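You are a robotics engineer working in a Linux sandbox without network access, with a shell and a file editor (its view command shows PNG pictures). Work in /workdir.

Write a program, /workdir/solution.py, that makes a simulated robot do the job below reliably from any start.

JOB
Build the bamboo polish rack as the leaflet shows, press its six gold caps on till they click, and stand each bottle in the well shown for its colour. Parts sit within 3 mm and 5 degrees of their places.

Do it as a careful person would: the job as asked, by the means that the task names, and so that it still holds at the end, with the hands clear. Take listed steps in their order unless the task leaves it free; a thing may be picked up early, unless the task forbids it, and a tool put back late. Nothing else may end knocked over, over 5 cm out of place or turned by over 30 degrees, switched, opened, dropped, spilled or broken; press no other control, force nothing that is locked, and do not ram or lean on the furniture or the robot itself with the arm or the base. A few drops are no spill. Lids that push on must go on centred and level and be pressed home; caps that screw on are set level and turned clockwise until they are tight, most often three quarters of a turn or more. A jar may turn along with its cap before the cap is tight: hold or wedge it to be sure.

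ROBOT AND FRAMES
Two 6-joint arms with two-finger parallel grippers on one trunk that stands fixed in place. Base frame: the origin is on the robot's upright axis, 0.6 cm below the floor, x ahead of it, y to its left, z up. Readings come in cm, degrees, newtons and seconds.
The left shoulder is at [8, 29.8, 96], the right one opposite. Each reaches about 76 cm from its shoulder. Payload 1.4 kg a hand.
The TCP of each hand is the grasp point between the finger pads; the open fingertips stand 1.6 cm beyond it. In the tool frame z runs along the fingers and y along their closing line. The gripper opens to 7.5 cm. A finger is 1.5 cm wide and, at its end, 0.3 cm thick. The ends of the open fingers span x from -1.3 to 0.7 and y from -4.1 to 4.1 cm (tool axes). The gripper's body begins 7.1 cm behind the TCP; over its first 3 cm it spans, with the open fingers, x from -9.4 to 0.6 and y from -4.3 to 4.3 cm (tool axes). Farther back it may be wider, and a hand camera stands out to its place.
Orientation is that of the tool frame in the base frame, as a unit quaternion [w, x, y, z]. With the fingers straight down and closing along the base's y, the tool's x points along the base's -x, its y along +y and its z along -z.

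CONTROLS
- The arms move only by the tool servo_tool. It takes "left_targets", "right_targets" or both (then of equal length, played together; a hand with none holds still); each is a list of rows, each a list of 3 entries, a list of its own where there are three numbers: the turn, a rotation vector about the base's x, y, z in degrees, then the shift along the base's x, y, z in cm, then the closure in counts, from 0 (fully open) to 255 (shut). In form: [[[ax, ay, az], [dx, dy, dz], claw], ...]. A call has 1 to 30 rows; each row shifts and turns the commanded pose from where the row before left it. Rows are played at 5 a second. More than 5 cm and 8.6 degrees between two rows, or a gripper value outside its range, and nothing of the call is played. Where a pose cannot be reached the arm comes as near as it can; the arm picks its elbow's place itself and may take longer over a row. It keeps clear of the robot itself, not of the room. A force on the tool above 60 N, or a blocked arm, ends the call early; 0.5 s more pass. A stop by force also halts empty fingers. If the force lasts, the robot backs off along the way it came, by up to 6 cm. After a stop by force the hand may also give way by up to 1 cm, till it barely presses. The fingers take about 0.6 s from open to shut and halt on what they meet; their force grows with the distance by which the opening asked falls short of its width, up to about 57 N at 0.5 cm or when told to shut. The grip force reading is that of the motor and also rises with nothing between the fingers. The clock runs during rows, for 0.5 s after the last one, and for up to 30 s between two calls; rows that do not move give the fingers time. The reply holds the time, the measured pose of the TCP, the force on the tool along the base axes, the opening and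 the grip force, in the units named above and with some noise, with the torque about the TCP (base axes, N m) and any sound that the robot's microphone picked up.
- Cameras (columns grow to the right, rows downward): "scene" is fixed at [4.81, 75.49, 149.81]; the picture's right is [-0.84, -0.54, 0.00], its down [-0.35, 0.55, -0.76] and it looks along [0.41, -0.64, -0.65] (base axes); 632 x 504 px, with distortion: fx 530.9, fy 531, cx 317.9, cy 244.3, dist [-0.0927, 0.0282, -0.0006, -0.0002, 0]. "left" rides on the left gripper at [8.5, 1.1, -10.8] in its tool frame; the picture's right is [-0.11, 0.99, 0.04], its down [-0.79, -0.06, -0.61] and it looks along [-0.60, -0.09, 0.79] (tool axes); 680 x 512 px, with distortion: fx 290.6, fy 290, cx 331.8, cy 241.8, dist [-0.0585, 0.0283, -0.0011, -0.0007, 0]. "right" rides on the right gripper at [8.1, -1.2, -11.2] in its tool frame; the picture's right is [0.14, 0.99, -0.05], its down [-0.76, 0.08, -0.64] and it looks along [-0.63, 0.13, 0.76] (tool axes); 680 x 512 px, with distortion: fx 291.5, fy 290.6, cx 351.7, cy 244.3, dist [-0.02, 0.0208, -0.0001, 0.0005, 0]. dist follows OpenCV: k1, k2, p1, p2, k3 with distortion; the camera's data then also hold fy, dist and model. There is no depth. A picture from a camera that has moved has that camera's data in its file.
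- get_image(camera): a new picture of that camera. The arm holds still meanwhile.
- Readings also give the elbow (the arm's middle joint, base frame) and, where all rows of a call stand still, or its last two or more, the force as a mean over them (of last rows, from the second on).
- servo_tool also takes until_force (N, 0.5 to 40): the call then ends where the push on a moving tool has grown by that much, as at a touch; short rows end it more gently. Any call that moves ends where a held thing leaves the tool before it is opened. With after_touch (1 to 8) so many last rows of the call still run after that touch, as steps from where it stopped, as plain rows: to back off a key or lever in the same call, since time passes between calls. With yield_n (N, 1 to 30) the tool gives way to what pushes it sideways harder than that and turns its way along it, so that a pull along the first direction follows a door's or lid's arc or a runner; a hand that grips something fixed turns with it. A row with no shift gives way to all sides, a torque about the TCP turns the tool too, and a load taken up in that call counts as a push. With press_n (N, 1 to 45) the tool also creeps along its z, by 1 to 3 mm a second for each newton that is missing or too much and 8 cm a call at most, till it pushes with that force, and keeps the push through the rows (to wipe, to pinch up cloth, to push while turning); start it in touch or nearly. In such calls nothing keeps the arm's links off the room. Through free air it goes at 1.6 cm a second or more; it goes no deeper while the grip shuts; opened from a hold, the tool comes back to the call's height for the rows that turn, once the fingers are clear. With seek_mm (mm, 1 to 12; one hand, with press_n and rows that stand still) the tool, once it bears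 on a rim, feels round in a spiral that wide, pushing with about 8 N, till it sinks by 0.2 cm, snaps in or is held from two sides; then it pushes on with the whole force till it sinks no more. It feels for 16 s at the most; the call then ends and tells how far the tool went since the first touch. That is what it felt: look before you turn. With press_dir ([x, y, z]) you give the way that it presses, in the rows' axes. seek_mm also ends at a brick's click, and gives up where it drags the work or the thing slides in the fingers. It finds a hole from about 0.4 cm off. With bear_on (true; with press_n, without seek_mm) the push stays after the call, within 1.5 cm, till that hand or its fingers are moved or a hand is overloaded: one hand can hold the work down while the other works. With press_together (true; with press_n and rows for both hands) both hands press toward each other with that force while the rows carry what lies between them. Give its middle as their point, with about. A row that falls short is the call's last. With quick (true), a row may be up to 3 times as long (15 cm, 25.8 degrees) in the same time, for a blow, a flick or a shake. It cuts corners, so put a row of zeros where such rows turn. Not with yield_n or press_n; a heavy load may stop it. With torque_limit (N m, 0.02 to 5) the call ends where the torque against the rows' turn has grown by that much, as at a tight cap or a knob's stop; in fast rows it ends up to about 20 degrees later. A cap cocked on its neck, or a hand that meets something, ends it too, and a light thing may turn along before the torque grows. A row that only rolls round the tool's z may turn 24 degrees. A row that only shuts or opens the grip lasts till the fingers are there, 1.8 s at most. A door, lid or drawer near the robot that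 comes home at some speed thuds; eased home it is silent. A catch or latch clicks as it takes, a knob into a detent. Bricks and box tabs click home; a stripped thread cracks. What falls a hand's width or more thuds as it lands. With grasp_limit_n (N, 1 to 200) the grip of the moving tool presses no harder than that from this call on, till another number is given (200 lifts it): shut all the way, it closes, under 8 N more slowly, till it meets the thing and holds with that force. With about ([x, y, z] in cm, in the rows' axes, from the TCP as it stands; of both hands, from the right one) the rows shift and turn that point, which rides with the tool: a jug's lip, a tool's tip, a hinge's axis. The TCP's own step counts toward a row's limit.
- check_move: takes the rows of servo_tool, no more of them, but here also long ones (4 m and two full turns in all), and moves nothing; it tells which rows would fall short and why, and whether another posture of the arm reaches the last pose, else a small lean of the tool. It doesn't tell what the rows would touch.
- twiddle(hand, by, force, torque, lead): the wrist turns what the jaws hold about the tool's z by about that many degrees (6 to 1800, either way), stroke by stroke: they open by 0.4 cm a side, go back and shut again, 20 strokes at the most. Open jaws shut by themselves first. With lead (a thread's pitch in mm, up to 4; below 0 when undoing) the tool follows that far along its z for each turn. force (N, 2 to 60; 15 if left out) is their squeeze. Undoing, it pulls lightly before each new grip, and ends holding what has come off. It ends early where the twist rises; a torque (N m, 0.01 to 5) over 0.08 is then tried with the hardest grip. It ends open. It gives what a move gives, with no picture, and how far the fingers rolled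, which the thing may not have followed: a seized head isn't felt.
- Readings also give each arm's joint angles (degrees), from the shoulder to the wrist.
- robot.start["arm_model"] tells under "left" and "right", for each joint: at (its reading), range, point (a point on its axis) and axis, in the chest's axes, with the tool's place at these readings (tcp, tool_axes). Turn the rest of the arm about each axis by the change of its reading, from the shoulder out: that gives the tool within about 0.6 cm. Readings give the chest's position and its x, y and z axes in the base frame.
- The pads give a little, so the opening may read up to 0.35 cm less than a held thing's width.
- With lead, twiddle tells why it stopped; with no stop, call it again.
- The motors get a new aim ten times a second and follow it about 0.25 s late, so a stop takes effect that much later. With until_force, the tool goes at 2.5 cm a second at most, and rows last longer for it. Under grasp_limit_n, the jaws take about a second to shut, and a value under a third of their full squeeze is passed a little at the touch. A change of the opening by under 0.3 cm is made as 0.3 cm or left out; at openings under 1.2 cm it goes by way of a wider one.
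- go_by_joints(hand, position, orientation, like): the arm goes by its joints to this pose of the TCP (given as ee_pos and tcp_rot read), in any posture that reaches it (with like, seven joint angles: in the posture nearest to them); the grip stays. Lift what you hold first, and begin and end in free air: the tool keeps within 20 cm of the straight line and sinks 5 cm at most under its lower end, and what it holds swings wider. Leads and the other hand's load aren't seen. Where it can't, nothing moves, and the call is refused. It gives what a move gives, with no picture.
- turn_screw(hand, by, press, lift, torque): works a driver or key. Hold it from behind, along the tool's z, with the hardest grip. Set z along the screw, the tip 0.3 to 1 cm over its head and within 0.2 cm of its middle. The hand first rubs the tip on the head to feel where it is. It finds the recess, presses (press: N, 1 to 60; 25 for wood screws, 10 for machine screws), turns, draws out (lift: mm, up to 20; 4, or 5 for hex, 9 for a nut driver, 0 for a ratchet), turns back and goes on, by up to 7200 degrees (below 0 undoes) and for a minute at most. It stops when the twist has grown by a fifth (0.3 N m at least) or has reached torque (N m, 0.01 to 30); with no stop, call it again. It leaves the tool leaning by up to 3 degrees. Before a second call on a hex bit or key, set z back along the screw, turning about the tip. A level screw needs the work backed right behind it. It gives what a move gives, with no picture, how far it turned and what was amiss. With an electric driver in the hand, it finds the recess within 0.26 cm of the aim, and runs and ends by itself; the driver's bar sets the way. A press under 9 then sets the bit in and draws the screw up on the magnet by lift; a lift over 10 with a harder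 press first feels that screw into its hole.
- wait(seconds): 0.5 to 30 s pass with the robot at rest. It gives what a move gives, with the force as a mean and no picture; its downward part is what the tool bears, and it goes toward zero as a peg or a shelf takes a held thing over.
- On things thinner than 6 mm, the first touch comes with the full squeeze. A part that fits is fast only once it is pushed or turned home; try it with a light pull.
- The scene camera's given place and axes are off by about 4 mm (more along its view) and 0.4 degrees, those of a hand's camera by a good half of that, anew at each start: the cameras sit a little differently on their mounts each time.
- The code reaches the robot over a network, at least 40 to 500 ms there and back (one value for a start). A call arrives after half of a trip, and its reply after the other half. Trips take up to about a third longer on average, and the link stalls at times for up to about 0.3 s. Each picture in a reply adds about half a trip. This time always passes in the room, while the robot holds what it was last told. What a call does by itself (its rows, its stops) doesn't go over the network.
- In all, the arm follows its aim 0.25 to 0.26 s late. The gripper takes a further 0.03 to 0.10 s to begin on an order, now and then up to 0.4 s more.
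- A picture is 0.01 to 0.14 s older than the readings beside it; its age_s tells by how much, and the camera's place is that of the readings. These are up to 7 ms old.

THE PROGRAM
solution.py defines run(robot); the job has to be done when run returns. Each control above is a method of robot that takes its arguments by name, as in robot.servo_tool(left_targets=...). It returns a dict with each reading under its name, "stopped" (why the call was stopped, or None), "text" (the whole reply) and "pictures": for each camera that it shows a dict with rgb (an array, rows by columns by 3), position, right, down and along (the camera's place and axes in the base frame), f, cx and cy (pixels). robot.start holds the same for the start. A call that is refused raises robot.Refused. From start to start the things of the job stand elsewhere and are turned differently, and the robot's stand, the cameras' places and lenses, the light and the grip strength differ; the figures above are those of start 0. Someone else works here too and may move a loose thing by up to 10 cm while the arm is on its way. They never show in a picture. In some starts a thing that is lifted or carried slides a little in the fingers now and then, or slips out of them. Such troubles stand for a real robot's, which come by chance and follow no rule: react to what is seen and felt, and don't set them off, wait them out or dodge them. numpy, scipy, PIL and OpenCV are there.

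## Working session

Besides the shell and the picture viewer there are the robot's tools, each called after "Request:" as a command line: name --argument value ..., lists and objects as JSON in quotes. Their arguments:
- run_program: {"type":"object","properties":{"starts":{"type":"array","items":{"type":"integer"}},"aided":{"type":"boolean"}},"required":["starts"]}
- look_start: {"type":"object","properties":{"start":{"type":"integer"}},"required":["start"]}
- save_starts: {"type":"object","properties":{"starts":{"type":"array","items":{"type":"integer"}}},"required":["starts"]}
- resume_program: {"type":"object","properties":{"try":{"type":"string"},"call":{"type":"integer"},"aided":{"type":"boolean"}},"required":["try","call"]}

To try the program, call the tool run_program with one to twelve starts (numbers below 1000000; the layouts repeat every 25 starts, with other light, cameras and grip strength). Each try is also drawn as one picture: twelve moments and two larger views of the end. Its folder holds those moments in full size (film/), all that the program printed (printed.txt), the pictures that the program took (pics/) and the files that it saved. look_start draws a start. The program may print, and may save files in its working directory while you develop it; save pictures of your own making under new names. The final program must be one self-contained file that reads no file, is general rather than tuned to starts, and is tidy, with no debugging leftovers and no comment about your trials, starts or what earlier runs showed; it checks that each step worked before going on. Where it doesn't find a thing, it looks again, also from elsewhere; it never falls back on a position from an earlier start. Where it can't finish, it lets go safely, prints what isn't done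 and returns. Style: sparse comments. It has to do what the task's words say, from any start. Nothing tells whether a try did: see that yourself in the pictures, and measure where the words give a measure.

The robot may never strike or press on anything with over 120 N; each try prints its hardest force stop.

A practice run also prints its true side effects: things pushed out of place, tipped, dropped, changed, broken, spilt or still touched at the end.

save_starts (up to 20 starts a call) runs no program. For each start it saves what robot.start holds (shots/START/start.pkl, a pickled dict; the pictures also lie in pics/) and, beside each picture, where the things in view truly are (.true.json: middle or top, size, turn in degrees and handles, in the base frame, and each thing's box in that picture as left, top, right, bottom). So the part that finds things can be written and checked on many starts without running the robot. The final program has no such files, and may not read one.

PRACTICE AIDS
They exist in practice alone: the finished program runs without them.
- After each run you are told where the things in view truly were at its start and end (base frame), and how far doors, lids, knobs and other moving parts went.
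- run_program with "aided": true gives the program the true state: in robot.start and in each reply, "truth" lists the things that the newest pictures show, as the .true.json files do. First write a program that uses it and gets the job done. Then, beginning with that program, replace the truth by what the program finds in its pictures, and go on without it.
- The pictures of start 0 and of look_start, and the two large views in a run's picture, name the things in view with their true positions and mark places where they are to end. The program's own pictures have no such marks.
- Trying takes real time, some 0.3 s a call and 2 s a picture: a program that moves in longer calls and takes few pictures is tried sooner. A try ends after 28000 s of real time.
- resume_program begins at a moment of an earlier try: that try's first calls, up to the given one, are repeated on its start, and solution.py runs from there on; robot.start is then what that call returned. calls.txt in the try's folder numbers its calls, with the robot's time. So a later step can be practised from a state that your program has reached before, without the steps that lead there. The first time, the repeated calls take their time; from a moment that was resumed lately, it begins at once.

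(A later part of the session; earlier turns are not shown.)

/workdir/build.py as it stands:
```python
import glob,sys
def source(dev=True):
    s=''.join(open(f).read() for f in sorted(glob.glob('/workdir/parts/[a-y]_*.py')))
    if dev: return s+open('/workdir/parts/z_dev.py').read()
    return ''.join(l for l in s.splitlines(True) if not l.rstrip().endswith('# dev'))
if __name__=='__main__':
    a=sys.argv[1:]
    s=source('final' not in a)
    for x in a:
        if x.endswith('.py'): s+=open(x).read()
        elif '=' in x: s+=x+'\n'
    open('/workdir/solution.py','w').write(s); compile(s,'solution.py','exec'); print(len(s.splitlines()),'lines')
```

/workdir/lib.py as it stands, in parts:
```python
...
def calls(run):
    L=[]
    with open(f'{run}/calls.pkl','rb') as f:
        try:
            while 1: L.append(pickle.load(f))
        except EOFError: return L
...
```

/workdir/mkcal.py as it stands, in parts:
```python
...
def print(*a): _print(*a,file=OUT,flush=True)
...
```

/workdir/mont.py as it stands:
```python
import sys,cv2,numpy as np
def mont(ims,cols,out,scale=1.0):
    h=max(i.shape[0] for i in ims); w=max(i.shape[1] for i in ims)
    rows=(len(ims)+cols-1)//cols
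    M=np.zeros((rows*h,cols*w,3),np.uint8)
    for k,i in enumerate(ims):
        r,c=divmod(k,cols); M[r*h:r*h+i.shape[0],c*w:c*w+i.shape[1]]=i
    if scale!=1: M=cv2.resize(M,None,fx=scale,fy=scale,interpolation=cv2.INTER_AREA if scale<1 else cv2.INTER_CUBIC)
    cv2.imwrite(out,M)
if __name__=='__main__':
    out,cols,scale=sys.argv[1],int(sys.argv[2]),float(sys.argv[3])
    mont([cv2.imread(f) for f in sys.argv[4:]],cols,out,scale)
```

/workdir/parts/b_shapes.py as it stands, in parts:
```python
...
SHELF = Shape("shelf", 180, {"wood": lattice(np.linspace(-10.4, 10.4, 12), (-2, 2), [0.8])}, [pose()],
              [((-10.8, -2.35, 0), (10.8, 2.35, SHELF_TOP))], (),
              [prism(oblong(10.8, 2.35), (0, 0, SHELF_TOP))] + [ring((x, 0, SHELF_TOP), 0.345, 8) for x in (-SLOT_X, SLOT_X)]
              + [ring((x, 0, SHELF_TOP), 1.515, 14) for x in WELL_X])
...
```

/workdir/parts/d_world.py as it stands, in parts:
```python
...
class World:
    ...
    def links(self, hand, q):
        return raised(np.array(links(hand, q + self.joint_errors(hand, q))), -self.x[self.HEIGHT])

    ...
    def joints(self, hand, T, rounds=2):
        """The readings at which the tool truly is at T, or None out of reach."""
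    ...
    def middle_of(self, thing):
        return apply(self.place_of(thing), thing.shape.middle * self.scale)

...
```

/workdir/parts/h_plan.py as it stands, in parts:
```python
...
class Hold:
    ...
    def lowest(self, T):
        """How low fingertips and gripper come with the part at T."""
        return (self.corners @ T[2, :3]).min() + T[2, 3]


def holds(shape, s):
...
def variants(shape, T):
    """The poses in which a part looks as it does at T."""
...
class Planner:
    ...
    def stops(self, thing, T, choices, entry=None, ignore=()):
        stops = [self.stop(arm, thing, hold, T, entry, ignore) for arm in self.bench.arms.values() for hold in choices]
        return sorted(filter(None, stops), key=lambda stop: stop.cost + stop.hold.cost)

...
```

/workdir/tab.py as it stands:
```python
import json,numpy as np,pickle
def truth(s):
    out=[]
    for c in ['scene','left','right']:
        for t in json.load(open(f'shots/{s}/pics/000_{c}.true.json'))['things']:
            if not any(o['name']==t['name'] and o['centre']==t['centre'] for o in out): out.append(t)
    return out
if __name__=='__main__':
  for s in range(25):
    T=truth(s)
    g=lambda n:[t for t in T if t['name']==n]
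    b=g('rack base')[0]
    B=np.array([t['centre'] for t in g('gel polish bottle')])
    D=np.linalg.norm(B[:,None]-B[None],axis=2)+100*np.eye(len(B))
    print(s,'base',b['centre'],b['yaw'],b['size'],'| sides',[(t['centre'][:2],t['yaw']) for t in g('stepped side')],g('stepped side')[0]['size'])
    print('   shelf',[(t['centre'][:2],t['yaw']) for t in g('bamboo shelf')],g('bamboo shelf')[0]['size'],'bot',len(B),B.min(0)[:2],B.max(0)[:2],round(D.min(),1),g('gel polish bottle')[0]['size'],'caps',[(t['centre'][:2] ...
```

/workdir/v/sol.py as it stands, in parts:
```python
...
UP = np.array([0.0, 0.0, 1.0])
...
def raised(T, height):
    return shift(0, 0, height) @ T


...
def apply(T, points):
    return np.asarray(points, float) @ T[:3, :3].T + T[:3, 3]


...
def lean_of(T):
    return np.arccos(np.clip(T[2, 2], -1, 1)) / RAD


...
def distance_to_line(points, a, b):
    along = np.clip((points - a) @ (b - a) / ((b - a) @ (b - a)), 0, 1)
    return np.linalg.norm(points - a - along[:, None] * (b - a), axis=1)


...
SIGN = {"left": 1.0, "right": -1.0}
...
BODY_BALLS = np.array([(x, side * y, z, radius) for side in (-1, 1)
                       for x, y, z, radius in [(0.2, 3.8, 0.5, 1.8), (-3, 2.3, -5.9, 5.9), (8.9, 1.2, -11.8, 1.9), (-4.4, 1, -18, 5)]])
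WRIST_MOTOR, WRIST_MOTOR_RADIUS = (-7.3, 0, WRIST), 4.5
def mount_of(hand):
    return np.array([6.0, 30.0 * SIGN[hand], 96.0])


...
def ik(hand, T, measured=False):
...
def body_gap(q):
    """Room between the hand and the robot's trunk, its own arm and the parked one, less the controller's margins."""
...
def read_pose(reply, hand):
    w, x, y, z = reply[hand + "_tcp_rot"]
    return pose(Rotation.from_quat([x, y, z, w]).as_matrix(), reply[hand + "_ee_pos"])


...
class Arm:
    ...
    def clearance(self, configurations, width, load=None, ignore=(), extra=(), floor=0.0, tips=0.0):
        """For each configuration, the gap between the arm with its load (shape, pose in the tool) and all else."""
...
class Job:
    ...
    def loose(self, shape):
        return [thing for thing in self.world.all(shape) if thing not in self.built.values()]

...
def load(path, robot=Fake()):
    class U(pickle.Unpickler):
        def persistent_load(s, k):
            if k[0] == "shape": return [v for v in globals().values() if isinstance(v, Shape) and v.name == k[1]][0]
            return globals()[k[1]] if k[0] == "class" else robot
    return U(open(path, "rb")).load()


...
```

Request:
run_program --starts '[101,102,104,106,108,109,110,111,114,115]'

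```text
start 101: the program ran to its end; ended at 805 s after 534 calls; force stops 0; side effects: none; picture: runs/053_start101/film.png
truly, at the start (base frame, cm): rack base middle [45.7, 0.7, 74.6], turned -83.0 degrees; stepped side middle [49.4, 28.2, 79.1], turned -164.0 degrees; stepped side middle [54.2, 29.6, 79.1], turned -164.0 degrees; bamboo shelf middle [32.1, -25.7, 74.4], turned -81.0 degrees; gel polish bottle middle [30.4, 34.5, 77.2], turned 55.0 degrees; gel polish bottle middle [30.4, 14.8, 77.2], turned 177.0 degrees; gel polish bottle middle [23.0, 19.4, 77.2], turned -110.0 degrees; bamboo shelf middle [41.5, -24.8, 74.4], turned -80.0 degrees; gel polish bottle middle [35.1, 30.7, 77.2], turned -147.0 degrees; gel polish bottle middle [37.9, 23.0, 77.2], turned 145.0 degrees; gel polish bottle middle [25.7, 40.5, 77.2], turned 89.0 degrees; bamboo shelf middle [48.4, -23.8, 74.4], turned -79.0 degrees; gel polish bottle middle [25.0, 24.2, 77.2], turned 151.0 degrees; gel polish bottle middle [32.6, 24.2, 77.2], turned 56.0 degrees; gel polish bottle middle [22.5, 10.4, 77.2], turned -122.0 degrees; locking cap middle [59.9, -35.9, 74.6], turned -13.0 degrees
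truly, at the end (base frame, cm): rack base middle [41.7, 1.0, 74.6], turned -90.0 degrees; stepped side middle [41.6, -8.1, 79.3], turned -90.0 degrees; stepped side middle [41.6, 10.1, 79.3], turned -90.0 degrees; bamboo shelf middle [36.7, 1.0, 77.8], turned 90.0 degrees; gel polish bottle middle [36.8, 5.7, 80.9], turned -52.0 degrees; gel polish bottle middle [36.8, 0.9, 80.9], turned 129.0 degrees; gel polish bottle middle [36.7, -3.9, 80.9], turned 160.0 degrees; bamboo shelf middle [41.6, 1.0, 80.3], turned 90.0 degrees; gel polish bottle middle [41.5, 5.8, 83.4], turned 131.0 degrees; gel polish bottle middle [41.6, 1.1, 83.4], turned 72.0 degrees; gel polish bottle middle [41.6, -3.8, 83.4], turned -45.0 degrees; bamboo shelf middle [46.4, 1.0, 82.8], turned 90.0 degrees; gel polish bottle middle [46.3, 5.8, 86.0], turned -147.0 degrees; gel polish bottle middle [46.4, 0.9, 86.0], turned 54.0 degrees; gel polish bottle middle [46.4, -3.8, 86.0], turned -92.0 degrees; locking cap middle [36.8, 10.0, 79.1], turned 29.0 degrees
pending 0 silent 0

start 102: the program ran to its end; ended at 910 s after 556 calls; force stops 0; side effects: none; picture: runs/053_start102/film.png
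truly, at the start (base frame, cm): rack base middle [46.5, -9.7, 75.8], turned -71.0 degrees; stepped side middle [49.4, 19.6, 80.1], turned 152.0 degrees; stepped side middle [53.7, 17.4, 80.1], turned 152.0 degrees; bamboo shelf middle [32.1, -35.0, 75.6], turned -95.0 degrees; gel polish bottle middle [40.5, 20.4, 78.3], turned 133.0 degrees; gel polish bottle middle [41.8, 37.5, 78.3], turned -129.0 degrees; gel polish bottle middle [31.2, 20.0, 78.3], turned 59.0 degrees; bamboo shelf middle [41.0, -36.3, 75.6], turned -84.0 degrees; gel polish bottle middle [45.2, 22.9, 78.3], turned -33.0 degrees; gel polish bottle middle [29.0, 28.2, 78.3], turned -97.0 degrees; gel polish bottle middle [29.9, 5.6, 78.3], turned 138.0 degrees; bamboo shelf middle [49.9, -34.9, 75.6], turned -98.0 degrees; gel polish bottle middle [32.4, 11.2, 78.3], turned -143.0 degrees; gel polish bottle middle [45.6, 32.2, 78.3], turned 1.0 degrees; gel polish bottle middle [28.4, 14.8, 78.3], turned 31.0 degrees; locking cap middle [68.8, -38.8, 75.8], turned 115.0 degrees
truly, at the end (base frame, cm): rack base middle [40.4, -7.0, 75.8], turned -79.0 degrees; stepped side middle [42.0, -15.6, 80.3], turned -79.0 degrees; stepped side middle [38.6, 1.6, 80.3], turned -79.0 degrees; bamboo shelf middle [35.7, -7.9, 78.9], turned 101.0 degrees; gel polish bottle middle [34.8, -3.3, 81.9], turned 87.0 degrees; gel polish bottle middle [35.7, -7.9, 81.9], turned 151.0 degrees; gel polish bottle middle [36.6, -12.5, 81.9], turned 26.0 degrees; bamboo shelf middle [40.3, -7.0, 81.3], turned 101.0 degrees; gel polish bottle middle [39.3, -2.5, 84.4], turned -80.0 degrees; gel polish bottle middle [40.3, -7.0, 84.4], turned -101.0 degrees; gel polish bottle middle [41.2, -11.5, 84.4], turned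 102.0 degrees; bamboo shelf middle [44.8, -6.1, 83.7], turned -79.0 degrees; gel polish bottle middle [44.0, -1.6, 86.8], turned -171.0 degrees; gel polish bottle middle [44.9, -6.2, 86.8], turned -50.0 degrees; gel polish bottle middle [45.8, -10.6, 86.8], turned -18.0 degrees; locking cap middle [34.0, 0.8, 80.2], turned -177.0 degrees
pending 0 silent 0

start 104: the program ran to its end; ended at 890 s after 580 calls; force stops 0; side effects: none; picture: runs/053_start104/film.png
truly, at the start (base frame, cm): rack base middle [50.5, -3.1, 76.2], turned -78.0 degrees; stepped side middle [53.5, 24.1, 80.6], turned 160.0 degrees; stepped side middle [58.1, 22.4, 80.6], turned 160.0 degrees; bamboo shelf middle [35.3, -37.6, 75.9], turned -74.0 degrees; gel polish bottle middle [31.8, 27.0, 78.7], turned -92.0 degrees; gel polish bottle middle [36.6, 23.4, 78.7], turned 134.0 degrees; gel polish bottle middle [37.5, 8.6, 78.7], turned -114.0 degrees; bamboo shelf middle [43.4, -32.6, 75.9], turned -83.0 degrees; gel polish bottle middle [29.0, 11.5, 78.7], turned -86.0 degrees; gel polish bottle middle [38.2, 14.6, 78.7], turned 40.0 degrees; gel polish bottle middle [46.4, 39.4, 78.7], turned 125.0 degrees; bamboo shelf middle [51.0, -31.7, 75.9], turned -88.0 degrees; gel polish bottle middle [36.6, 31.0, 78.7], turned 84.0 degrees; gel polish bottle middle [30.3, -2.0, 78.7], turned 71.0 degrees; gel polish bottle middle [37.2, 38.6, 78.7], turned 161.0 degrees; locking cap middle [61.6, -37.7, 76.1], turned -120.0 degrees
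truly, at the end (base frame, cm): rack base middle [40.6, -6.3, 76.2], turned -80.0 degrees; stepped side middle [42.1, -15.1, 80.7], turned -80.0 degrees; stepped side middle [39.0, 2.5, 80.7], turned -80.0 degrees; bamboo shelf middle [35.8, -7.2, 79.3], turned 100.0 degrees; gel polish bottle middle [35.0, -2.6, 82.4], turned -146.0 degrees; gel polish bottle middle [35.8, -7.2, 82.4], turned 63.0 degrees; gel polish bottle middle [36.7, -11.9, 82.4], turned -154.0 degrees; bamboo shelf middle [40.5, -6.3, 81.7], turned 100.0 degrees; gel polish bottle middle [39.6, -1.7, 84.8], turned -110.0 degrees; gel polish bottle middle [40.5, -6.2, 84.8], turned 30.0 degrees; gel polish bottle middle [41.3, -11.0, 84.8], turned 46.0 degrees; bamboo shelf middle [45.1, -5.5, 84.2], turned 100.0 degrees; gel polish bottle middle [44.3, -0.9, 87.3], turned 25.0 degrees; gel polish bottle middle [45.2, -5.4, 87.3], turned 63.0 degrees; gel polish bottle middle [46.0, -10.1, 87.3], turned 67.0 degrees; locking cap middle [42.1, -15.1, 83.1], turned -65.0 degrees
Trying again: a part isn't where it was.
pending 0 silent 0

start 106: the program ran to its end; ended at 859 s after 571 calls; force stops 0; side effects: none; picture: runs/053_start106/film.png
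truly, at the start (base frame, cm): rack base middle [50.6, 2.0, 75.7], turned -93.0 degrees; stepped side middle [57.3, 27.4, 80.1], turned 179.0 degrees; stepped side middle [62.3, 27.4, 80.1], turned 179.0 degrees; bamboo shelf middle [31.2, -24.6, 75.5], turned -96.0 degrees; gel polish bottle middle [31.2, -5.4, 78.2], turned -44.0 degrees; gel polish bottle middle [39.7, 20.3, 78.2], turned 168.0 degrees; gel polish bottle middle [36.4, 24.3, 78.2], turned -163.0 degrees; bamboo shelf middle [39.5, -28.7, 75.5], turned -99.0 degrees; gel polish bottle middle [34.3, 29.3, 78.2], turned -169.0 degrees; gel polish bottle middle [32.8, 17.2, 78.2], turned 104.0 degrees; gel polish bottle middle [46.0, 27.4, 78.2], turned 86.0 degrees; bamboo shelf middle [47.5, -28.4, 75.5], turned -90.0 degrees; gel polish bottle middle [44.3, 35.8, 78.2], turned 100.0 degrees; gel polish bottle middle [39.9, 29.2, 78.2], turned 142.0 degrees; gel polish bottle middle [52.4, 47.1, 78.2], turned 102.0 degrees; locking cap middle [63.0, -25.6, 75.7], turned 77.0 degrees
truly, at the end (base frame, cm): rack base middle [41.8, 2.1, 75.7], turned -92.0 degrees; stepped side middle [41.4, -6.9, 80.3], turned -92.0 degrees; stepped side middle [42.1, 11.0, 80.3], turned -92.0 degrees; bamboo shelf middle [36.9, 2.3, 78.8], turned -92.0 degrees; gel polish bottle middle [37.2, 7.0, 82.0], turned -13.0 degrees; gel polish bottle middle [37.0, 2.2, 82.0], turned 112.0 degrees; gel polish bottle middle [36.8, -2.5, 82.0], turned 134.0 degrees; bamboo shelf middle [41.7, 2.1, 81.3], turned -92.0 degrees; gel polish bottle middle [41.9, 6.8, 84.4], turned 115.0 degrees; gel polish bottle middle [41.7, 2.0, 84.4], turned 48.0 degrees; gel polish bottle middle [41.5, -2.7, 84.4], turned 6.0 degrees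; bamboo shelf middle [46.5, 1.9, 83.8], turned 88.0 degrees; gel polish bottle middle [46.7, 6.6, 86.9], turned 54.0 degrees; gel polish bottle middle [46.5, 1.8, 86.9], turned 93.0 degrees; gel polish bottle middle [46.3, -2.9, 86.9], turned 23.0 degrees; locking cap middle [42.1, 11.0, 82.6], turned 85.0 degrees
Trying again: a part isn't where it was.
pending 0 silent 0

start 108: the program ran to its end; ended at 931 s after 536 calls; force stops 0; side effects: none; picture: runs/053_start108/film.png
truly, at the start (base frame, cm): rack base middle [44.3, 8.3, 75.5], turned -97.0 degrees; stepped side middle [48.1, 35.8, 79.9], turned -168.0 degrees; stepped side middle [53.0, 36.9, 79.9], turned -168.0 degrees; bamboo shelf middle [31.1, -15.8, 75.2], turned -78.0 degrees; gel polish bottle middle [31.6, 35.3, 78.0], turned -7.0 degrees; gel polish bottle middle [25.8, 34.9, 78.0], turned -13.0 degrees; gel polish bottle middle [40.4, 43.6, 78.0], turned -134.0 degrees; bamboo shelf middle [39.3, -22.1, 75.2], turned -83.0 degrees; gel polish bottle middle [36.3, 46.4, 78.0], turned -84.0 degrees; gel polish bottle middle [36.1, 32.9, 78.0], turned -30.0 degrees; gel polish bottle middle [24.5, 44.1, 78.0], turned 120.0 degrees; bamboo shelf middle [48.4, -17.5, 75.2], turned -75.0 degrees; gel polish bottle middle [39.7, 51.4, 78.0], turned 164.0 degrees; gel polish bottle middle [22.8, 51.0, 78.0], turned 141.0 degrees; gel polish bottle middle [32.9, 24.3, 78.0], turned 102.0 degrees; locking cap middle [57.6, -25.8, 75.4], turned 168.0 degrees
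truly, at the end (base frame, cm): rack base middle [39.0, 7.9, 75.5], turned -101.0 degrees; stepped side middle [37.2, -1.0, 80.1], turned -101.0 degrees; stepped side middle [40.8, 16.7, 80.1], turned -101.0 degrees; bamboo shelf middle [34.3, 8.8, 78.6], turned -101.0 degrees; gel polish bottle middle [35.2, 13.5, 81.7], turned -48.0 degrees; gel polish bottle middle [34.2, 8.8, 81.7], turned -136.0 degrees; gel polish bottle middle [33.3, 4.1, 81.7], turned 110.0 degrees; bamboo shelf middle [39.0, 7.9, 81.0], turned -102.0 degrees; gel polish bottle middle [40.0, 12.5, 84.2], turned -127.0 degrees; gel polish bottle middle [38.9, 7.8, 84.2], turned -44.0 degrees; gel polish bottle middle [38.0, 3.2, 84.2], turned 92.0 degrees; bamboo shelf middle [43.6, 6.9, 83.5], turned -101.0 degrees; gel polish bottle middle [44.6, 11.7, 86.7], turned 107.0 degrees; gel polish bottle middle [43.6, 6.9, 86.7], turned 174.0 degrees; gel polish bottle middle [42.7, 2.2, 86.7], turned 71.0 degrees; locking cap middle [41.9, -1.9, 84.9], turned -130.0 degrees
pending 0 silent 0

start 109: the program ran to its end; ended at 865 s after 554 calls; force stops 0; side effects: none; picture: runs/053_start109/film.png
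truly, at the start (base frame, cm): rack base middle [43.7, -11.4, 74.5], turned -96.0 degrees; stepped side middle [49.4, 13.9, 79.1], turned 171.0 degrees; stepped side middle [54.5, 13.1, 79.1], turned 171.0 degrees; bamboo shelf middle [27.7, -35.4, 74.3], turned -90.0 degrees; gel polish bottle middle [29.0, 30.6, 77.1], turned 66.0 degrees; gel polish bottle middle [41.6, 21.4, 77.1], turned 93.0 degrees; gel polish bottle middle [28.7, 25.5, 77.1], turned 36.0 degrees; bamboo shelf middle [35.4, -37.7, 74.3], turned -95.0 degrees; gel polish bottle middle [31.7, 16.9, 77.1], turned -120.0 degrees; gel polish bottle middle [26.4, 15.6, 77.1], turned 180.0 degrees; gel polish bottle middle [30.4, 12.0, 77.1], turned -93.0 degrees; bamboo shelf middle [43.6, -38.2, 74.3], turned -105.0 degrees; gel polish bottle middle [46.2, 32.8, 77.1], turned 41.0 degrees; gel polish bottle middle [34.1, 26.6, 77.1], turned -110.0 degrees; gel polish bottle middle [27.9, 4.5, 77.1], turned 108.0 degrees; locking cap middle [57.0, -34.2, 74.4], turned 33.0 degrees
truly, at the end (base frame, cm): rack base middle [39.2, -11.8, 74.5], turned -80.0 degrees; stepped side middle [40.7, -21.0, 79.3], turned -80.0 degrees; stepped side middle [37.5, -2.6, 79.3], turned -80.0 degrees; bamboo shelf middle [34.2, -12.7, 77.7], turned 100.0 degrees; gel polish bottle middle [33.3, -7.8, 81.0], turned -26.0 degrees; gel polish bottle middle [34.1, -12.7, 81.0], turned 19.0 degrees; gel polish bottle middle [35.0, -17.6, 81.0], turned 61.0 degrees; bamboo shelf middle [39.1, -11.8, 80.3], turned 100.0 degrees; gel polish bottle middle [38.3, -7.0, 83.6], turned -154.0 degrees; gel polish bottle middle [39.0, -11.8, 83.6], turned -143.0 degrees; gel polish bottle middle [40.0, -16.7, 83.6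], turned -125.0 degrees; bamboo shelf middle [44.0, -10.9, 82.9], turned -80.0 degrees; gel polish bottle middle [43.2, -6.0, 86.2], turned -37.0 degrees; gel polish bottle middle [44.0, -10.9, 86.2], turned 128.0 degrees; gel polish bottle middle [44.9, -15.8, 86.2], turned 73.0 degrees; locking cap middle [32.6, -3.5, 79.1], turned 127.0 degrees
Trying again: a part isn't where it was.
pending 0 silent 0

start 110: the program ran to its end; ended at 192 s after 119 calls; force stops 0; side effects: none; picture: runs/053_start110/film.png
truly, at the start (base frame, cm): rack base middle [39.8, -3.5, 75.0], turned -100.0 degrees; stepped side middle [44.3, 24.0, 79.4], turned 169.0 degrees; stepped side middle [49.1, 23.1, 79.4], turned 169.0 degrees; bamboo shelf middle [24.2, -31.9, 74.8], turned -90.0 degrees; gel polish bottle middle [29.6, 34.2, 77.5], turned -10.0 degrees; gel polish bottle middle [21.5, 30.4, 77.5], turned 23.0 degrees; gel polish bottle middle [29.3, 39.3, 77.5], turned -132.0 degrees; bamboo shelf middle [31.3, -31.5, 74.8], turned -86.0 degrees; gel polish bottle middle [43.3, 38.1, 77.5], turned -38.0 degrees; gel polish bottle middle [36.5, 39.9, 77.5], turned -50.0 degrees; gel polish bottle middle [24.9, 11.6, 77.5], turned 15.0 degrees; bamboo shelf middle [39.1, -32.5, 74.8], turned -78.0 degrees; gel polish bottle middle [21.3, 19.5, 77.5], turned 19.0 degrees; gel polish bottle middle [24.0, 24.6, 77.5], turned 85.0 degrees; gel polish bottle middle [32.2, 15.4, 77.5], turned -63.0 degrees; locking cap middle [51.5, -21.4, 74.9], turned 32.0 degrees
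truly, at the end (base frame, cm): rack base middle [39.9, -2.4, 75.0], turned -93.0 degrees; stepped side middle [39.4, -11.3, 79.6], turned -93.0 degrees; stepped side middle [40.2, 6.5, 79.6], turned -92.0 degrees; bamboo shelf middle [24.2, -31.9, 74.8], turned -90.0 degrees; gel polish bottle middle [29.6, 34.2, 77.5], turned -10.0 degrees; gel polish bottle middle [21.5, 30.4, 77.5], turned 23.0 degrees; gel polish bottle middle [29.3, 39.3, 77.5], turned -132.0 degrees; bamboo shelf middle [31.3, -31.5, 74.8], turned -86.0 degrees; gel polish bottle middle [43.3, 38.1, 77.5], turned -38.0 degrees; gel polish bottle middle [36.5, 39.9, 77.5], turned -50.0 degrees; gel polish bottle middle [24.9, 11.6, 77.5], turned 15.0 degrees; bamboo shelf middle [39.1, -32.5, 74.8], turned -78.0 degrees; gel polish bottle middle [21.3, 19.5, 77.5], turned 19.0 degrees; gel polish bottle middle [24.0, 24.6, 77.5], turned 85.0 degrees; gel polish bottle middle [32.2, 15.4, 77.5], turned -63.0 degrees; locking cap middle [51.5, -21.4, 74.9], turned 32.0 degrees
Trying again: a shelf can't be reached.
Trying again: a shelf can't be reached.
Trying again: a shelf can't be reached.
Trying again: a shelf can't be reached.
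Trying again: a shelf can't be reached.
Trying again: a shelf can't be reached.
Trying again: a shelf can't be reached.
Trying again: a shelf can't be reached.
GAVE UP
pending 26 silent 0

start 111: the program ran to its end; ended at 1346 s after 832 calls; force stops 0; side effects: none; picture: runs/053_start111/film.png
truly, at the start (base frame, cm): rack base middle [43.0, -4.8, 74.5], turned -97.0 degrees; stepped side middle [50.6, 19.2, 78.8], turned 179.0 degrees; stepped side middle [55.4, 19.1, 78.8], turned 179.0 degrees; bamboo shelf middle [27.3, -36.1, 74.3], turned -85.0 degrees; gel polish bottle middle [23.4, 26.7, 77.0], turned 106.0 degrees; gel polish bottle middle [35.9, 39.2, 77.0], turned -171.0 degrees; gel polish bottle middle [27.6, 11.2, 77.0], turned -83.0 degrees; bamboo shelf middle [36.2, -34.6, 74.3], turned -93.0 degrees; gel polish bottle middle [25.3, 6.9, 77.0], turned -54.0 degrees; gel polish bottle middle [22.6, 35.4, 77.0], turned -55.0 degrees; gel polish bottle middle [35.5, 21.4, 77.0], turned 177.0 degrees; bamboo shelf middle [47.5, -31.6, 74.3], turned -81.0 degrees; gel polish bottle middle [48.1, 30.5, 77.0], turned -135.0 degrees; gel polish bottle middle [30.9, 31.7, 77.0], turned -177.0 degrees; gel polish bottle middle [32.0, 11.1, 77.0], turned -114.0 degrees; locking cap middle [58.5, -50.4, 74.5], turned 158.0 degrees
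truly, at the end (base frame, cm): rack base middle [40.2, -3.6, 74.5], turned -93.0 degrees; stepped side middle [39.7, -12.3, 79.0], turned -93.0 degrees; stepped side middle [40.6, 5.1, 79.0], turned -93.0 degrees; bamboo shelf middle [35.5, -3.3, 77.6], turned 87.0 degrees; gel polish bottle middle [35.8, 1.3, 80.6], turned 79.0 degrees; gel polish bottle middle [35.4, -3.3, 80.6], turned 95.0 degrees; gel polish bottle middle [35.2, -8.0, 80.6], turned -100.0 degrees; bamboo shelf middle [40.2, -3.6, 80.0], turned 87.0 degrees; gel polish bottle middle [40.5, 1.1, 83.1], turned -36.0 degrees; gel polish bottle middle [40.1, -3.6, 83.1], turned -167.0 degrees; gel polish bottle middle [39.9, -8.3, 83.0], turned 121.0 degrees; bamboo shelf middle [44.8, -3.9, 82.4], turned 87.0 degrees; gel polish bottle middle [45.1, 0.8, 85.5], turned -176.0 degrees; gel polish bottle middle [44.8, -3.9, 85.5], turned 54.0 degrees; gel polish bottle middle [44.6, -8.5, 85.5], turned -133.0 degrees; locking cap middle [36.0, 5.4, 78.9], turned -143.0 degrees
Trying again: the left arm was stopped: stopped in row 5 (left hand): the held thing left the tool; the commanded pose is now the measured one.
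Trying again: a bottle couldn't be brought to its place.
Trying again: a bottle couldn't be brought to its place.
pending 0 silent 0

start 114: the program ran to its end; ended at 1045 s after 551 calls; force stops 0; side effects: none; picture: runs/053_start114/film.png
truly, at the start (base frame, cm): rack base middle [45.7, 1.4, 74.6], turned -75.0 degrees; stepped side middle [52.0, 30.0, 78.8], turned 167.0 degrees; stepped side middle [56.7, 28.9, 78.8], turned 167.0 degrees; bamboo shelf middle [30.4, -23.0, 74.3], turned -93.0 degrees; gel polish bottle middle [43.6, 19.9, 77.0], turned 155.0 degrees; gel polish bottle middle [30.4, 29.5, 77.0], turned -116.0 degrees; gel polish bottle middle [32.6, 23.8, 77.0], turned 64.0 degrees; bamboo shelf middle [39.5, -26.3, 74.3], turned -94.0 degrees; gel polish bottle middle [34.0, 17.3, 77.0], turned 1.0 degrees; gel polish bottle middle [39.2, 27.8, 77.0], turned 16.0 degrees; gel polish bottle middle [28.1, -5.0, 77.0], turned -64.0 degrees; bamboo shelf middle [46.6, -28.0, 74.3], turned -96.0 degrees; gel polish bottle middle [39.7, 41.2, 77.0], turned 65.0 degrees; gel polish bottle middle [29.7, 14.0, 77.0], turned -165.0 degrees; gel polish bottle middle [47.1, 39.2, 77.0], turned -48.0 degrees; locking cap middle [56.6, -34.1, 74.5], turned -6.0 degrees
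truly, at the end (base frame, cm): rack base middle [40.6, 1.8, 74.6], turned -92.0 degrees; stepped side middle [40.1, -6.8, 79.0], turned -93.0 degrees; stepped side middle [40.9, 10.5, 79.0], turned -92.0 degrees; bamboo shelf middle [35.8, 2.0, 77.6], turned -92.0 degrees; gel polish bottle middle [36.1, 6.6, 80.6], turned 89.0 degrees; gel polish bottle middle [35.8, 2.0, 80.6], turned 166.0 degrees; gel polish bottle middle [35.6, -2.6, 80.6], turned 3.0 degrees; bamboo shelf middle [40.4, 1.8, 80.0], turned -92.0 degrees; gel polish bottle middle [40.7, 6.4, 83.0], turned -47.0 degrees; gel polish bottle middle [40.4, 1.8, 83.0], turned -62.0 degrees; gel polish bottle middle [40.3, -2.7, 83.0], turned -53.0 degrees; bamboo shelf middle [45.1, 1.6, 82.4], turned -92.0 degrees; gel polish bottle middle [45.2, 6.2, 85.4], turned 2.0 degrees; gel polish bottle middle [45.1, 1.6, 85.4], turned -151.0 degrees; gel polish bottle middle [44.9, -3.1, 85.4], turned -112.0 degrees; locking cap middle [40.9, 10.5, 81.3], turned 6.0 degrees
pending 0 silent 0

start 115: the program ran to its end; ended at 1060 s after 555 calls; force stops 0; side effects: none; picture: runs/053_start115/film.png
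truly, at the start (base frame, cm): rack base middle [47.5, -3.5, 76.2], turned -81.0 degrees; stepped side middle [50.7, 27.8, 80.4], turned 155.0 degrees; stepped side middle [55.1, 25.8, 80.4], turned 153.0 degrees; bamboo shelf middle [31.3, -32.5, 75.9], turned -95.0 degrees; gel polish bottle middle [44.0, 18.7, 78.6], turned -64.0 degrees; gel polish bottle middle [30.2, 0.1, 78.6], turned -104.0 degrees; gel polish bottle middle [29.1, 35.8, 78.6], turned -49.0 degrees; bamboo shelf middle [41.4, -32.0, 75.9], turned -94.0 degrees; gel polish bottle middle [27.5, 22.2, 78.6], turned -134.0 degrees; gel polish bottle middle [35.3, 12.9, 78.6], turned 42.0 degrees; gel polish bottle middle [32.3, 18.4, 78.6], turned -79.0 degrees; bamboo shelf middle [47.5, -32.1, 75.9], turned -95.0 degrees; gel polish bottle middle [36.1, 28.6, 78.6], turned -101.0 degrees; gel polish bottle middle [48.0, 13.8, 78.6], turned -91.0 degrees; gel polish bottle middle [30.7, 28.0, 78.6], turned 33.0 degrees; locking cap middle [57.7, -46.6, 76.1], turned -163.0 degrees
truly, at the end (base frame, cm): rack base middle [41.8, -1.1, 76.2], turned -90.0 degrees; stepped side middle [41.8, -9.8, 80.6], turned -90.0 degrees; stepped side middle [41.7, 7.6, 80.6], turned -90.0 degrees; bamboo shelf middle [37.1, -1.2, 79.2], turned 90.0 degrees; gel polish bottle middle [37.0, 3.4, 82.2], turned -124.0 degrees; gel polish bottle middle [37.1, -1.1, 82.2], turned -82.0 degrees; gel polish bottle middle [37.1, -5.8, 82.2], turned -139.0 degrees; bamboo shelf middle [41.7, -1.1, 81.6], turned 90.0 degrees; gel polish bottle middle [41.6, 3.5, 84.6], turned -178.0 degrees; gel polish bottle middle [41.7, -1.2, 84.6], turned -1.0 degrees; gel polish bottle middle [41.8, -5.8, 84.6], turned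 -104.0 degrees; bamboo shelf middle [46.4, -1.1, 84.0], turned 90.0 degrees; gel polish bottle middle [46.4, 3.5, 87.0], turned -147.0 degrees; gel polish bottle middle [46.4, -1.2, 87.0], turned -127.0 degrees; gel polish bottle middle [46.4, -5.8, 87.0], turned 49.0 degrees; locking cap middle [41.7, 7.6, 82.9], turned -133.0 degrees
Trying again: a part isn't where it was.
pending 0 silent 0
```

```bash
cd /workdir; ls runs/053_start110/state | tail -4; cat > t57.py <<'E'
from lib import *
sol.note=lambda *a:None
job=load(sorted(glob.glob('runs/053_start110/state/*_step.pkl'))[-1])[0]; w=job.world; p=job.planner
print(w.right_limit)
for th in job.loose(SHELF):
    print(w.middle_of(th),[(s.arm.hand,round(180-lean_of(s.hold.tool)),s.hold.point[0].round(1),round(float(s.cost),1)) for s in p.stops(th,th.local,list(holds(SHELF,w.scale)))][:4])
th=min(job.loose(SHELF),key=job.remoteness); arm=job.bench.arms['right']
for hold in holds(SHELF,w.scale):
  if not hold.precise: continue
  for U in variants(SHELF,th.local):
    way=[w.joints('right',raised(U@hold.tool,h)) for h in (0,1.5,3.5)]
    if any(q is None for q in way): continue
    print(round(180-lean_of(hold.tool)),hold.point[0].round(1),way[2].round(),[round(float(body_gap(q)),1) for q in way],round(hold.lowest(U),2),arm.clearance(way,hold.opening,ignore=[th],extra=[(SHELF,U)],floor=-.6,tips=.5))
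E
python3 t57.py; ./fl 053_start111 480 760 200 | grep -v "before grip\|seated\|refound scores" | cut -c1-170 | sed -n '/left the tool/,$p' | head -70
```

```text
116_step.pkl
117_step.pkl
118_step.pkl
119_end.pkl
-54.901151731953284
[ 38.92 -32.33   0.55] [('right', 10, np.float64(0.0), 0.3), ('right', 0, np.float64(0.0), 0.2), ('right', 20, np.float64(0.0), 0.4), ('right', 10, np.float64(2.4), 0.3)]
[ 24.01 -31.68   0.55] []
[ 31.09 -31.31   0.54] [('right', 0, np.float64(0.0), 0.4), ('right', 10, np.float64(0.0), 0.5), ('right', 20, np.float64(0.0), 0.7), ('right', 0, np.float64(2.4), 0.3)]
0 0.0 [  8.  -7. 157.  24.  -2. -82.] [-0.4, -0.4, -0.4] 0.23 [0.58 0.6  0.62]
0 0.0 [-23.  -4. 155.  24.  -1.  67.] [-0.4, -0.4, -0.4] 0.23 [0.58 0.6  0.63]
10 0.0 [ -3.  -9. 157.  27. -12. -94.] [-0.3, -0.3, -0.2] 0.23 [0.65 0.67 0.76]
10 0.0 [-13.  -8. 157.  24.   8.  77.] [-0.3, -0.3, -0.2] 0.23 [0.66 0.67 0.76]
20 0.0 [ -15.   -6.  154.   31.  -21. -106.] [-0.4, -0.4, -0.2] 0.23 [0.62 0.63 0.76]
20 0.0 [ -1.  -9. 157.  26.  19.  88.] [-0.4, -0.4, -0.2] 0.23 [0.62 0.64 0.76]
30 0.0 [ -25.    1.  151.   37.  -29. -118.] [-0.5, -0.5, -0.4] 0.23 [0.48 0.5  0.6 ]
30 0.0 [ 10.  -5. 156.  30.  28. 101.] [-0.5, -0.5, -0.4] 0.23 [0.47 0.49 0.59]
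40 0.0 [ 20.   3. 153.  35.  36. 115.] [-0.8, -0.8, -0.7] 0.23 [0.21 0.23 0.27]
0 -2.4 [ -1.  -7. 158.  24.  -2. -91.] [-0.4, -0.3, -0.3] 0.23 [0.64 0.65 0.68]
0 -2.4 [-15.  -6. 156.  24.  -1.  75.] [-0.4, -0.4, -0.3] 0.23 [0.63 0.64 0.67]
10 -2.4 [ -12.   -7.  156.   28.  -11. -102.] [-0.3, -0.3, -0.2] 0.23 [0.66 0.67 0.75]
10 -2.4 [ -4.  -9. 157.  26.   8.  86.] [-0.3, -0.3, -0.2] 0.23 [0.65 0.67 0.75]
20 -2.4 [ -22.   -3.  152.   34.  -20. -114.] [-0.4, -0.4, -0.3] 0.23 [0.57 0.59 0.7 ]
20 -2.4 [  7.  -8. 156.  29.  18.  98.] [-0.4, -0.4, -0.3] 0.23 [0.56 0.57 0.69]
30 -2.4 [ 18.  -2. 153.  34.  27. 110.] [-0.6, -0.6, -0.5] 0.23 [0.36 0.37 0.46]
0 2.4 [ 16.  -6. 156.  24.  -2. -74.] [-0.5, -0.5, -0.5] 0.23 [0.49 0.51 0.54]
0 2.4 [-30.  -1. 153.  24.  -1.  60.] [-0.5, -0.5, -0.4] 0.23 [0.52 0.54 0.57]
10 2.4 [  5.  -9. 157.  26. -12. -85.] [-0.4, -0.4, -0.3] 0.23 [0.61 0.63 0.72]
10 2.4 [-20.  -7. 156.  23.   8.  69.] [-0.4, -0.4, -0.3] 0.23 [0.63 0.64 0.74]
20 2.4 [ -6.  -8. 156.  29. -22. -97.] [-0.4, -0.4, -0.2] 0.23 [0.63 0.64 0.78]
20 2.4 [-10.  -9. 157.  23.  18.  79.] [-0.4, -0.3, -0.2] 0.23 [0.65 0.66 0.8 ]
30 2.4 [ -17.   -2.  154.   33.  -30. -110.] [-0.5, -0.4, -0.3] 0.23 [0.54 0.56 0.67]
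30 2.4 [  1.  -7. 157.  25.  29.  91.] [-0.4, -0.4, -0.3] 0.23 [0.55 0.57 0.68]
40 2.4 [ 12.  -0. 155.  30.  38. 105.] [-0.7, -0.6, -0.6] 0.23 [0.34 0.36 0.41]
0 -4.7 [ -9.  -7. 157.  24.  -2. -99.] [-0.3, -0.3, -0.3] 0.23 [0.65 0.67 0.7 ]
0 -4.7 [ -7.  -7. 157.  24.  -2.  83.] [-0.4, -0.3, -0.3] 0.23 [0.64 0.65 0.68]
10 -4.7 [ -20.   -5.  154.   29.  -11. -110.] [-0.4, -0.4, -0.3] 0.23 [0.62 0.64 0.72]
10 -4.7 [  4.  -9. 157.  27.   8.  94.] [-0.4, -0.4, -0.3] 0.23 [0.61 0.62 0.71]
20 -4.7 [ 16.  -6. 154.  32.  18. 106.] [-0.5, -0.5, -0.4] 0.23 [0.46 0.48 0.59]
```

```bash
cd /workdir && cat > t62.py <<'E'
from lib import *
def terms(q):
    upper, fore, wrist, _, tool = links("left", q)
    points, mount = np.vstack([apply(tool, BODY_BALLS[:, :3]), apply(wrist, WRIST_MOTOR)]), mount_of("left")
    x, y, z = (points - mount).T
    trunk = np.linalg.norm(np.maximum([x - 9.8, np.abs(z + 13.9) - 3.1], 0), axis=0)
    parked = np.linalg.norm(np.maximum([x - 30, 58.5 - np.abs(y), -1 - z], 0), axis=0)
    column = distance_to_line(points, mount - 12 * UP, mount + 0.6 * UP) - 5.6
    own = distance_to_line(points, upper[:3, 3], fore[:3, 3]) - 3
    return np.array([trunk, parked, column, own]) - np.r_[BODY_BALLS[:, 3], WRIST_MOTOR_RADIUS]
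print(terms(np.array([-3,-9,157,27,-12,-94.]))[[0,2,3]])
for run in sorted(glob.glob('runs/*start10')+glob.glob('runs/05[13]*')):
    try: C=calls(run)
    except Exception: continue
    Q=[ik(h,read_pose(c[3],h),True) for c in C if c[1]=='servo_tool' for h in SIGN if h+'_targets' in c[2]]
    if Q:
        t=np.array([terms(q) for q in Q])
        if t.min()<1.5: print(run,'motor',t[:,:,-1].min(0),'hand',t[:,:,:-1].min((0,2)),np.max(Q,0)[2].round())
E
python3 t62.py; grep -n "left the tool" runs/053_start111/out.txt | cut -c1-60
```

```text
[[10.56  4.33  8.14 10.35  3.   -0.26  5.96  9.27 14.32]
 [15.22  8.44 15.23  6.98  8.13  3.86 13.33  4.98 13.79]
 [21.09 11.37 17.04  7.67 16.38  7.73 15.38  5.69 14.43]]
runs/017_start10 motor [13.49  5.57 14.75 15.38] hand [-0.74  9.23  4.34  3.88] 155.0
runs/018_start10 motor [11.4  15.76 14.74 15.38] hand [-0.72 15.76  4.35  3.98] 158.0
runs/020_start10 motor [11.46  9.35 14.87 15.5 ] hand [-0.62 12.87  1.45  1.42] 158.0
runs/021_start10 motor [11.61  5.41 15.18 15.81] hand [-0.41  9.11  4.75  3.87] 157.0
runs/026_start10 motor [15.92 11.17 22.33 16.88] hand [-0.4  13.02 13.7  13.93] 143.0
runs/040_start10 motor [19.45  0.28 23.29 22.43] hand [ 7.45 -0.47  7.25  3.89] 118.0
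runs/041_start10 motor [15.46  4.32 17.36 17.92] hand [1.43 6.77 1.31 2.37] 148.0
runs/051_start107 motor [11.21  6.32 14.37 15.51] hand [1.38 8.7  2.41 2.04] 147.0
runs/053_start111 motor [13.82  2.65 13.18 14.25] hand [1.38 7.02 1.79 2.  ] 152.0
250:[395] TEXT ['stopped in row 5 (left hand): the held thin
251:[395] TROUBLE the left arm was stopped: stopped in row 5
```

```bash
cd /workdir && grep -h "TEXT" runs/*/out.txt | grep -v "snap\|DROP\|left the tool" | sed 's/^\[[0-9]*\] //; s/[0-9.]\+/N/g' | cut -c1-230 | sort | uniq -c | sort -rn | head -20; grep -l "check_move" *.py src/*.py parts/*.py 2>/dev/null; cat >> t62.py <<'E'
print()
for run in sorted(glob.glob('runs/0*')):
    try: C=calls(run)
    except Exception: continue
    for c in C:
        if c[1]!='servo_tool': continue
        for h in SIGN:
            if h+'_targets' in c[2]:
                q=ik(h,read_pose(c[3],h),True); t=terms(q)
                if t[0].min()<0.3 or 'itself' in c[3]['text']: print(run[5:],c[0],h,t.min(1),t[0].argmin(),q.round(),'itself' in c[3]['text'])
E
python3 t62.py | sed -n '/^$/,$p' | head -70
```

```text
     22 TEXT ['stops so far: N, the hardest at N N']
     14 TEXT ['left hand out of reach, approached as far as the arm can: row N (row N: the arm would meet the other arm; short by N cm and N degrees)']
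     12 TEXT ['right hand out of reach, approached as far as the arm can: row N (row N: the arm would meet the other arm; short by N cm and N degrees)']
     12 TEXT ['heard: thud']
     11 TEXT ["right hand out of reach, approached as far as the arm can: row N (row N: the arm would meet the robot's body; short by N cm and N degrees)"]
      2 TEXT ['the right forearm leant on something, up to N N']
      2 TEXT ['left hand out of reach, approached as far as the arm can: row N (row N: the arm would meet the other arm; short by N cm and N degrees)', 'the left forearm leant on something, up to N N']
      1 TEXT ['stops so far: N, the hardest at N N', 'stopped in row N (right hand): the force on the tool passed its limit at N N (the readings are from after the stop); the commanded pose is now the measured one']
      1 TEXT ['stops so far: N, the hardest at N N', 'stopped in row N (left hand): the force on the tool passed its limit at N N (the readings are from after the stop); the commanded pose is now the measured one']
      1 TEXT ['stops so far: N, the hardest at N N', 'stopped in row N (left hand): the arm was blocked (hand on something outside); the commanded pose is now the measured one']
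      1 TEXT ['stops so far: N', 'stopped in row N (right hand): the arm was blocked (hand on something outside); the commanded pose is now the measured one']
      1 TEXT ['right hand out of reach, approached as far as the arm can: row N (row N: joint N at its end (N is at the shoulder); short by N cm and N degrees)']
      1 TEXT ['heard: thud, thud']
      1 TEXT ["left hand out of reach, approached as far as the arm can: row N (row N: the arm can't take that pose from this posture; short by N cm and N degrees)"]
x_cal.py

017_start10 105 right [-0.74 44.71  4.34  6.65] 1 [-22.  -6. 155.  25.  -1.  68.] False
018_start10 105 right [-0.72 44.72  4.35  6.65] 1 [-22.  -6. 155.  25.  -1.  68.] False
018_start10 107 right [-0.19 44.07  5.19  7.26] 1 [-23.   6. 157.  11.  -1.  67.] False
018_start10 108 right [-0.36 44.09  5.02  7.15] 1 [-23.   6. 158.  11.  -1.  67.] False
018_start10 109 right [-0.43 44.19  4.94  7.06] 1 [-23.   6. 158.  11.  -1.  67.] False
018_start10 110 right [-0.55 44.32  4.66  6.82] 1 [-23.  -5. 155.  24.  -1.  67.] False
020_start10 105 right [-0.62 44.76  4.44  6.77] 1 [-22.  -6. 155.  26.  -1.  68.] False
020_start10 107 right [-0.37 44.16  5.    7.1 ] 1 [-23.   6. 158.  11.  -1.  67.] False
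020_start10 108 right [-0.36 44.16  5.01  7.11] 1 [-23.   6. 158.  11.  -1.  67.] False
020_start10 109 right [-0.24 44.11  5.01  7.16] 1 [-23.  -4. 155.  24.  -1.  67.] False
021_start10 143 right [-0.41 44.37  4.75  7.07] 1 [-22.  -4. 155.  25.  -1.  67.] False
021_start10 145 right [-0.16 44.04  5.22  7.35] 1 [-23.   6. 157.  12.  -1.  67.] False
021_start10 146 right [-0.26 44.08  5.12  7.25] 1 [-23.   6. 157.  11.  -1.  67.] False
021_start10 147 right [-0.18 44.07  5.08  7.27] 1 [-23.  -4. 154.  24.  -1.  67.] False
026_start10 341 right [ 0.08 28.24 14.21 14.38] 2 [ 54.   0. 143.   3.  41.  53.] False
026_start10 343 right [-0.06 28.15 14.24 14.4 ] 2 [ 54.   1. 143.   3.  41.  53.] False
026_start10 345 right [-0.06 28.16 14.24 14.4 ] 2 [ 54.   1. 143.   3.  41.  53.] False
026_start10 346 right [-0.06 28.16 14.24 14.4 ] 2 [ 54.   1. 143.   3.  41.  53.] False
026_start10 347 right [-0.06 28.16 14.24 14.4 ] 2 [ 54.   1. 143.   3.  41.  53.] False
026_start10 348 right [-0.2  27.96 14.28 14.43] 2 [ 54.   1. 143.   3.  42.  54.] False
026_start10 349 right [-0.2  27.96 14.27 14.43] 2 [ 54.   1. 143.   3.  42.  54.] False
026_start10 350 right [-0.2  27.96 14.27 14.43] 2 [ 54.   1. 143.   3.  42.  54.] False
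026_start10 351 right [-0.2  27.96 14.27 14.43] 2 [ 54.   1. 143.   3.  42.  54.] False
026_start10 352 right [-0.2  27.96 14.27 14.43] 2 [ 54.   1. 143.   3.  42.  54.] False
026_start10 353 right [-0.2  27.96 14.27 14.43] 2 [ 54.   1. 143.   3.  42.  54.] False
026_start10 354 right [-0.2  27.96 14.27 14.43] 2 [ 54.   1. 143.   3.  42.  54.] False
026_start10 355 right [-0.4  28.17 13.7  13.93] 2 [ 55.   0. 143.   6.  42.  56.] False
```

```bash
cd /workdir && sed -i 's/  if not hold.precise: continue/  if hold.cost<5.9: continue/' t57.py && python3 t57.py | awk '{print}' | sed -n 5,200p | grep -v "\[-0\.\|\[-1\." | head -20; cat x_cal.py | head -40; ls *.py | tr '\n' ' '; ls v/*.pkl v/*.npy 2>/dev/null; grep -l "BODY_BALLS\|body_gap" t*.py x_*.py
```

```text
6 0.0 [-21.   1. 149.  30.   1.  69.] [0.3, 0.3, 0.4] 0.18 [0.88 1.32 1.37]
6 0.0 [  7.  -1. 152.  30.  -2. -83.] [0.3, 0.3, 0.3] 0.18 [0.88 1.3  1.35]
12 0.0 [-11.  -2. 151.  30.  10.  78.] [0.4, 0.4, 0.5] 0.18 [0.87 1.41 1.54]
12 0.0 [ -3.  -2. 151.  33. -11. -93.] [0.4, 0.4, 0.5] 0.18 [0.87 1.41 1.53]
21 0.0 [ -1.  -3. 151.  32.  19.  89.] [0.4, 0.4, 0.6] 0.18 [0.84 1.39 1.56]
21 0.0 [ -13.   -0.  149.   36.  -20. -104.] [0.4, 0.4, 0.6] 0.18 [0.84 1.4  1.56]
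6 -2.4 [-14.  -0. 151.  30.  -0.  76.] [0.3, 0.3, 0.4] 0.18 [0.88 1.35 1.4 ]
6 -2.4 [ -1.  -1. 152.  30.  -2. -91.] [0.3, 0.3, 0.4] 0.18 [0.88 1.35 1.39]
12 -2.4 [ -4.  -3. 151.  32.   9.  86.] [0.4, 0.4, 0.5] 0.18 [0.87 1.4  1.53]
12 -2.4 [ -11.   -1.  150.   34.  -10. -101.] [0.4, 0.4, 0.5] 0.18 [0.87 1.41 1.53]
21 -2.4 [  6.  -2. 150.  34.  18.  97.] [0.3, 0.3, 0.5] 0.18 [0.84 1.34 1.5 ]
21 -2.4 [ -20.    2.  147.   38.  -18. -111.] [0.3, 0.4, 0.5] 0.18 [0.84 1.36 1.52]
6 2.4 [-27.   3. 147.  30.   1.  63.] [0.2, 0.3, 0.3] 0.18 [0.87 1.27 1.32]
6 2.4 [ 15.  -0. 151.  30.  -3. -76.] [0.2, 0.2, 0.3] 0.18 [0.88 1.22 1.27]
12 2.4 [-18.  -2. 150.  29.  10.  71.] [0.4, 0.4, 0.5] 0.18 [0.87 1.4  1.53]
12 2.4 [  5.  -3. 151.  31. -12. -86.] [0.4, 0.4, 0.5] 0.18 [0.87 1.37 1.51]
21 2.4 [ -9.  -3. 152.  29.  19.  80.] [0.4, 0.4, 0.6] 0.18 [0.84 1.42 1.6 ]
21 2.4 [ -6.  -2. 151.  34. -21. -96.] [0.4, 0.4, 0.6] 0.18 [0.84 1.41 1.59]
6 -4.7 [ -6.  -1. 152.  30.  -1.  84.] [0.3, 0.4, 0.4] 0.18 [0.88 1.35 1.4 ]
6 -4.7 [ -8.  -1. 152.  30.  -1. -98.] [0.3, 0.4, 0.4] 0.18 [0.88 1.36 1.41]
def run(robot):
    robot = Recorder(robot); rng = np.random.default_rng(0); out = []
    DEV['out'] = open('text.txt', 'w')
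    for k in range(420):
        hand = 'right' if k % 3 else 'left'; inward = -SIGN[hand]
        az = rng.uniform(25, 80) if k % 7 else rng.uniform(-10, 25); R = tool_rot(inward * az + rng.uniform(-70, 70), rng.uniform(-15, 60), rng.uniform(-100, 100)); z = rng.uniform(77, 100)
        Ts = []
        for r in np.arange(52, 9, -1.5):
            p = mount_of(hand) + rz(inward * az) @ (r, 0, 0); p[2] = z; T = pose(R, p)
            if within_limits(ik(hand, T)): Ts.append(T)
            elif Ts: break
        if len(Ts) < 6: continue
        A = read_pose(robot.start, hand); rows = []
        for T in Ts:
            rows.append([rotvec(T[:3, :3] @ A[:3, :3].T).tolist(), (T - A)[:3, 3].tolist(), 0]); A = T
        try: out.append((hand, Ts, robot.check_move(**{hand + '_targets': rows})['text']))
        except robot.Refused as e: print(e)
    pickle.dump(out, open('probe.pkl', 'wb'))
build.py cc.py e1.py ed.py ev.py lib.py lint.py mkcal.py mont.py o3.py off.py ov.py solution.py t1.py t10.py t11.py t12.py t13.py t14.py t15.py t16.py t17.py t18.py t19.py t2.py t20.py t21.py t22.py t23.py t24.py t25.py t26.py t27.py t28.py t29.py t3.py t30.py t31.py t32.py t33.py t34.py t35.py t36.py t37.py t38.py t39.py t4.py t40.py t41.py t42.py t43.py t44.py t45.py t5.py t50.py t51.py t52.py t53.py t54.py t55.py t56.py t57.py t58.py t59.py t6.py t60.py t61.py t62.py t7.py t8.py t9.py tab.py x_cal.py x_drop.py x_job.py x_press.py x_survey.py v/D.pkl
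v/ba0.pkl
v/ba1.pkl
v/k1.pkl
v/k10.pkl
v/k4.pkl
v/x.pkl
v/x0.pkl
t36.py
t57.py
t62.py
```

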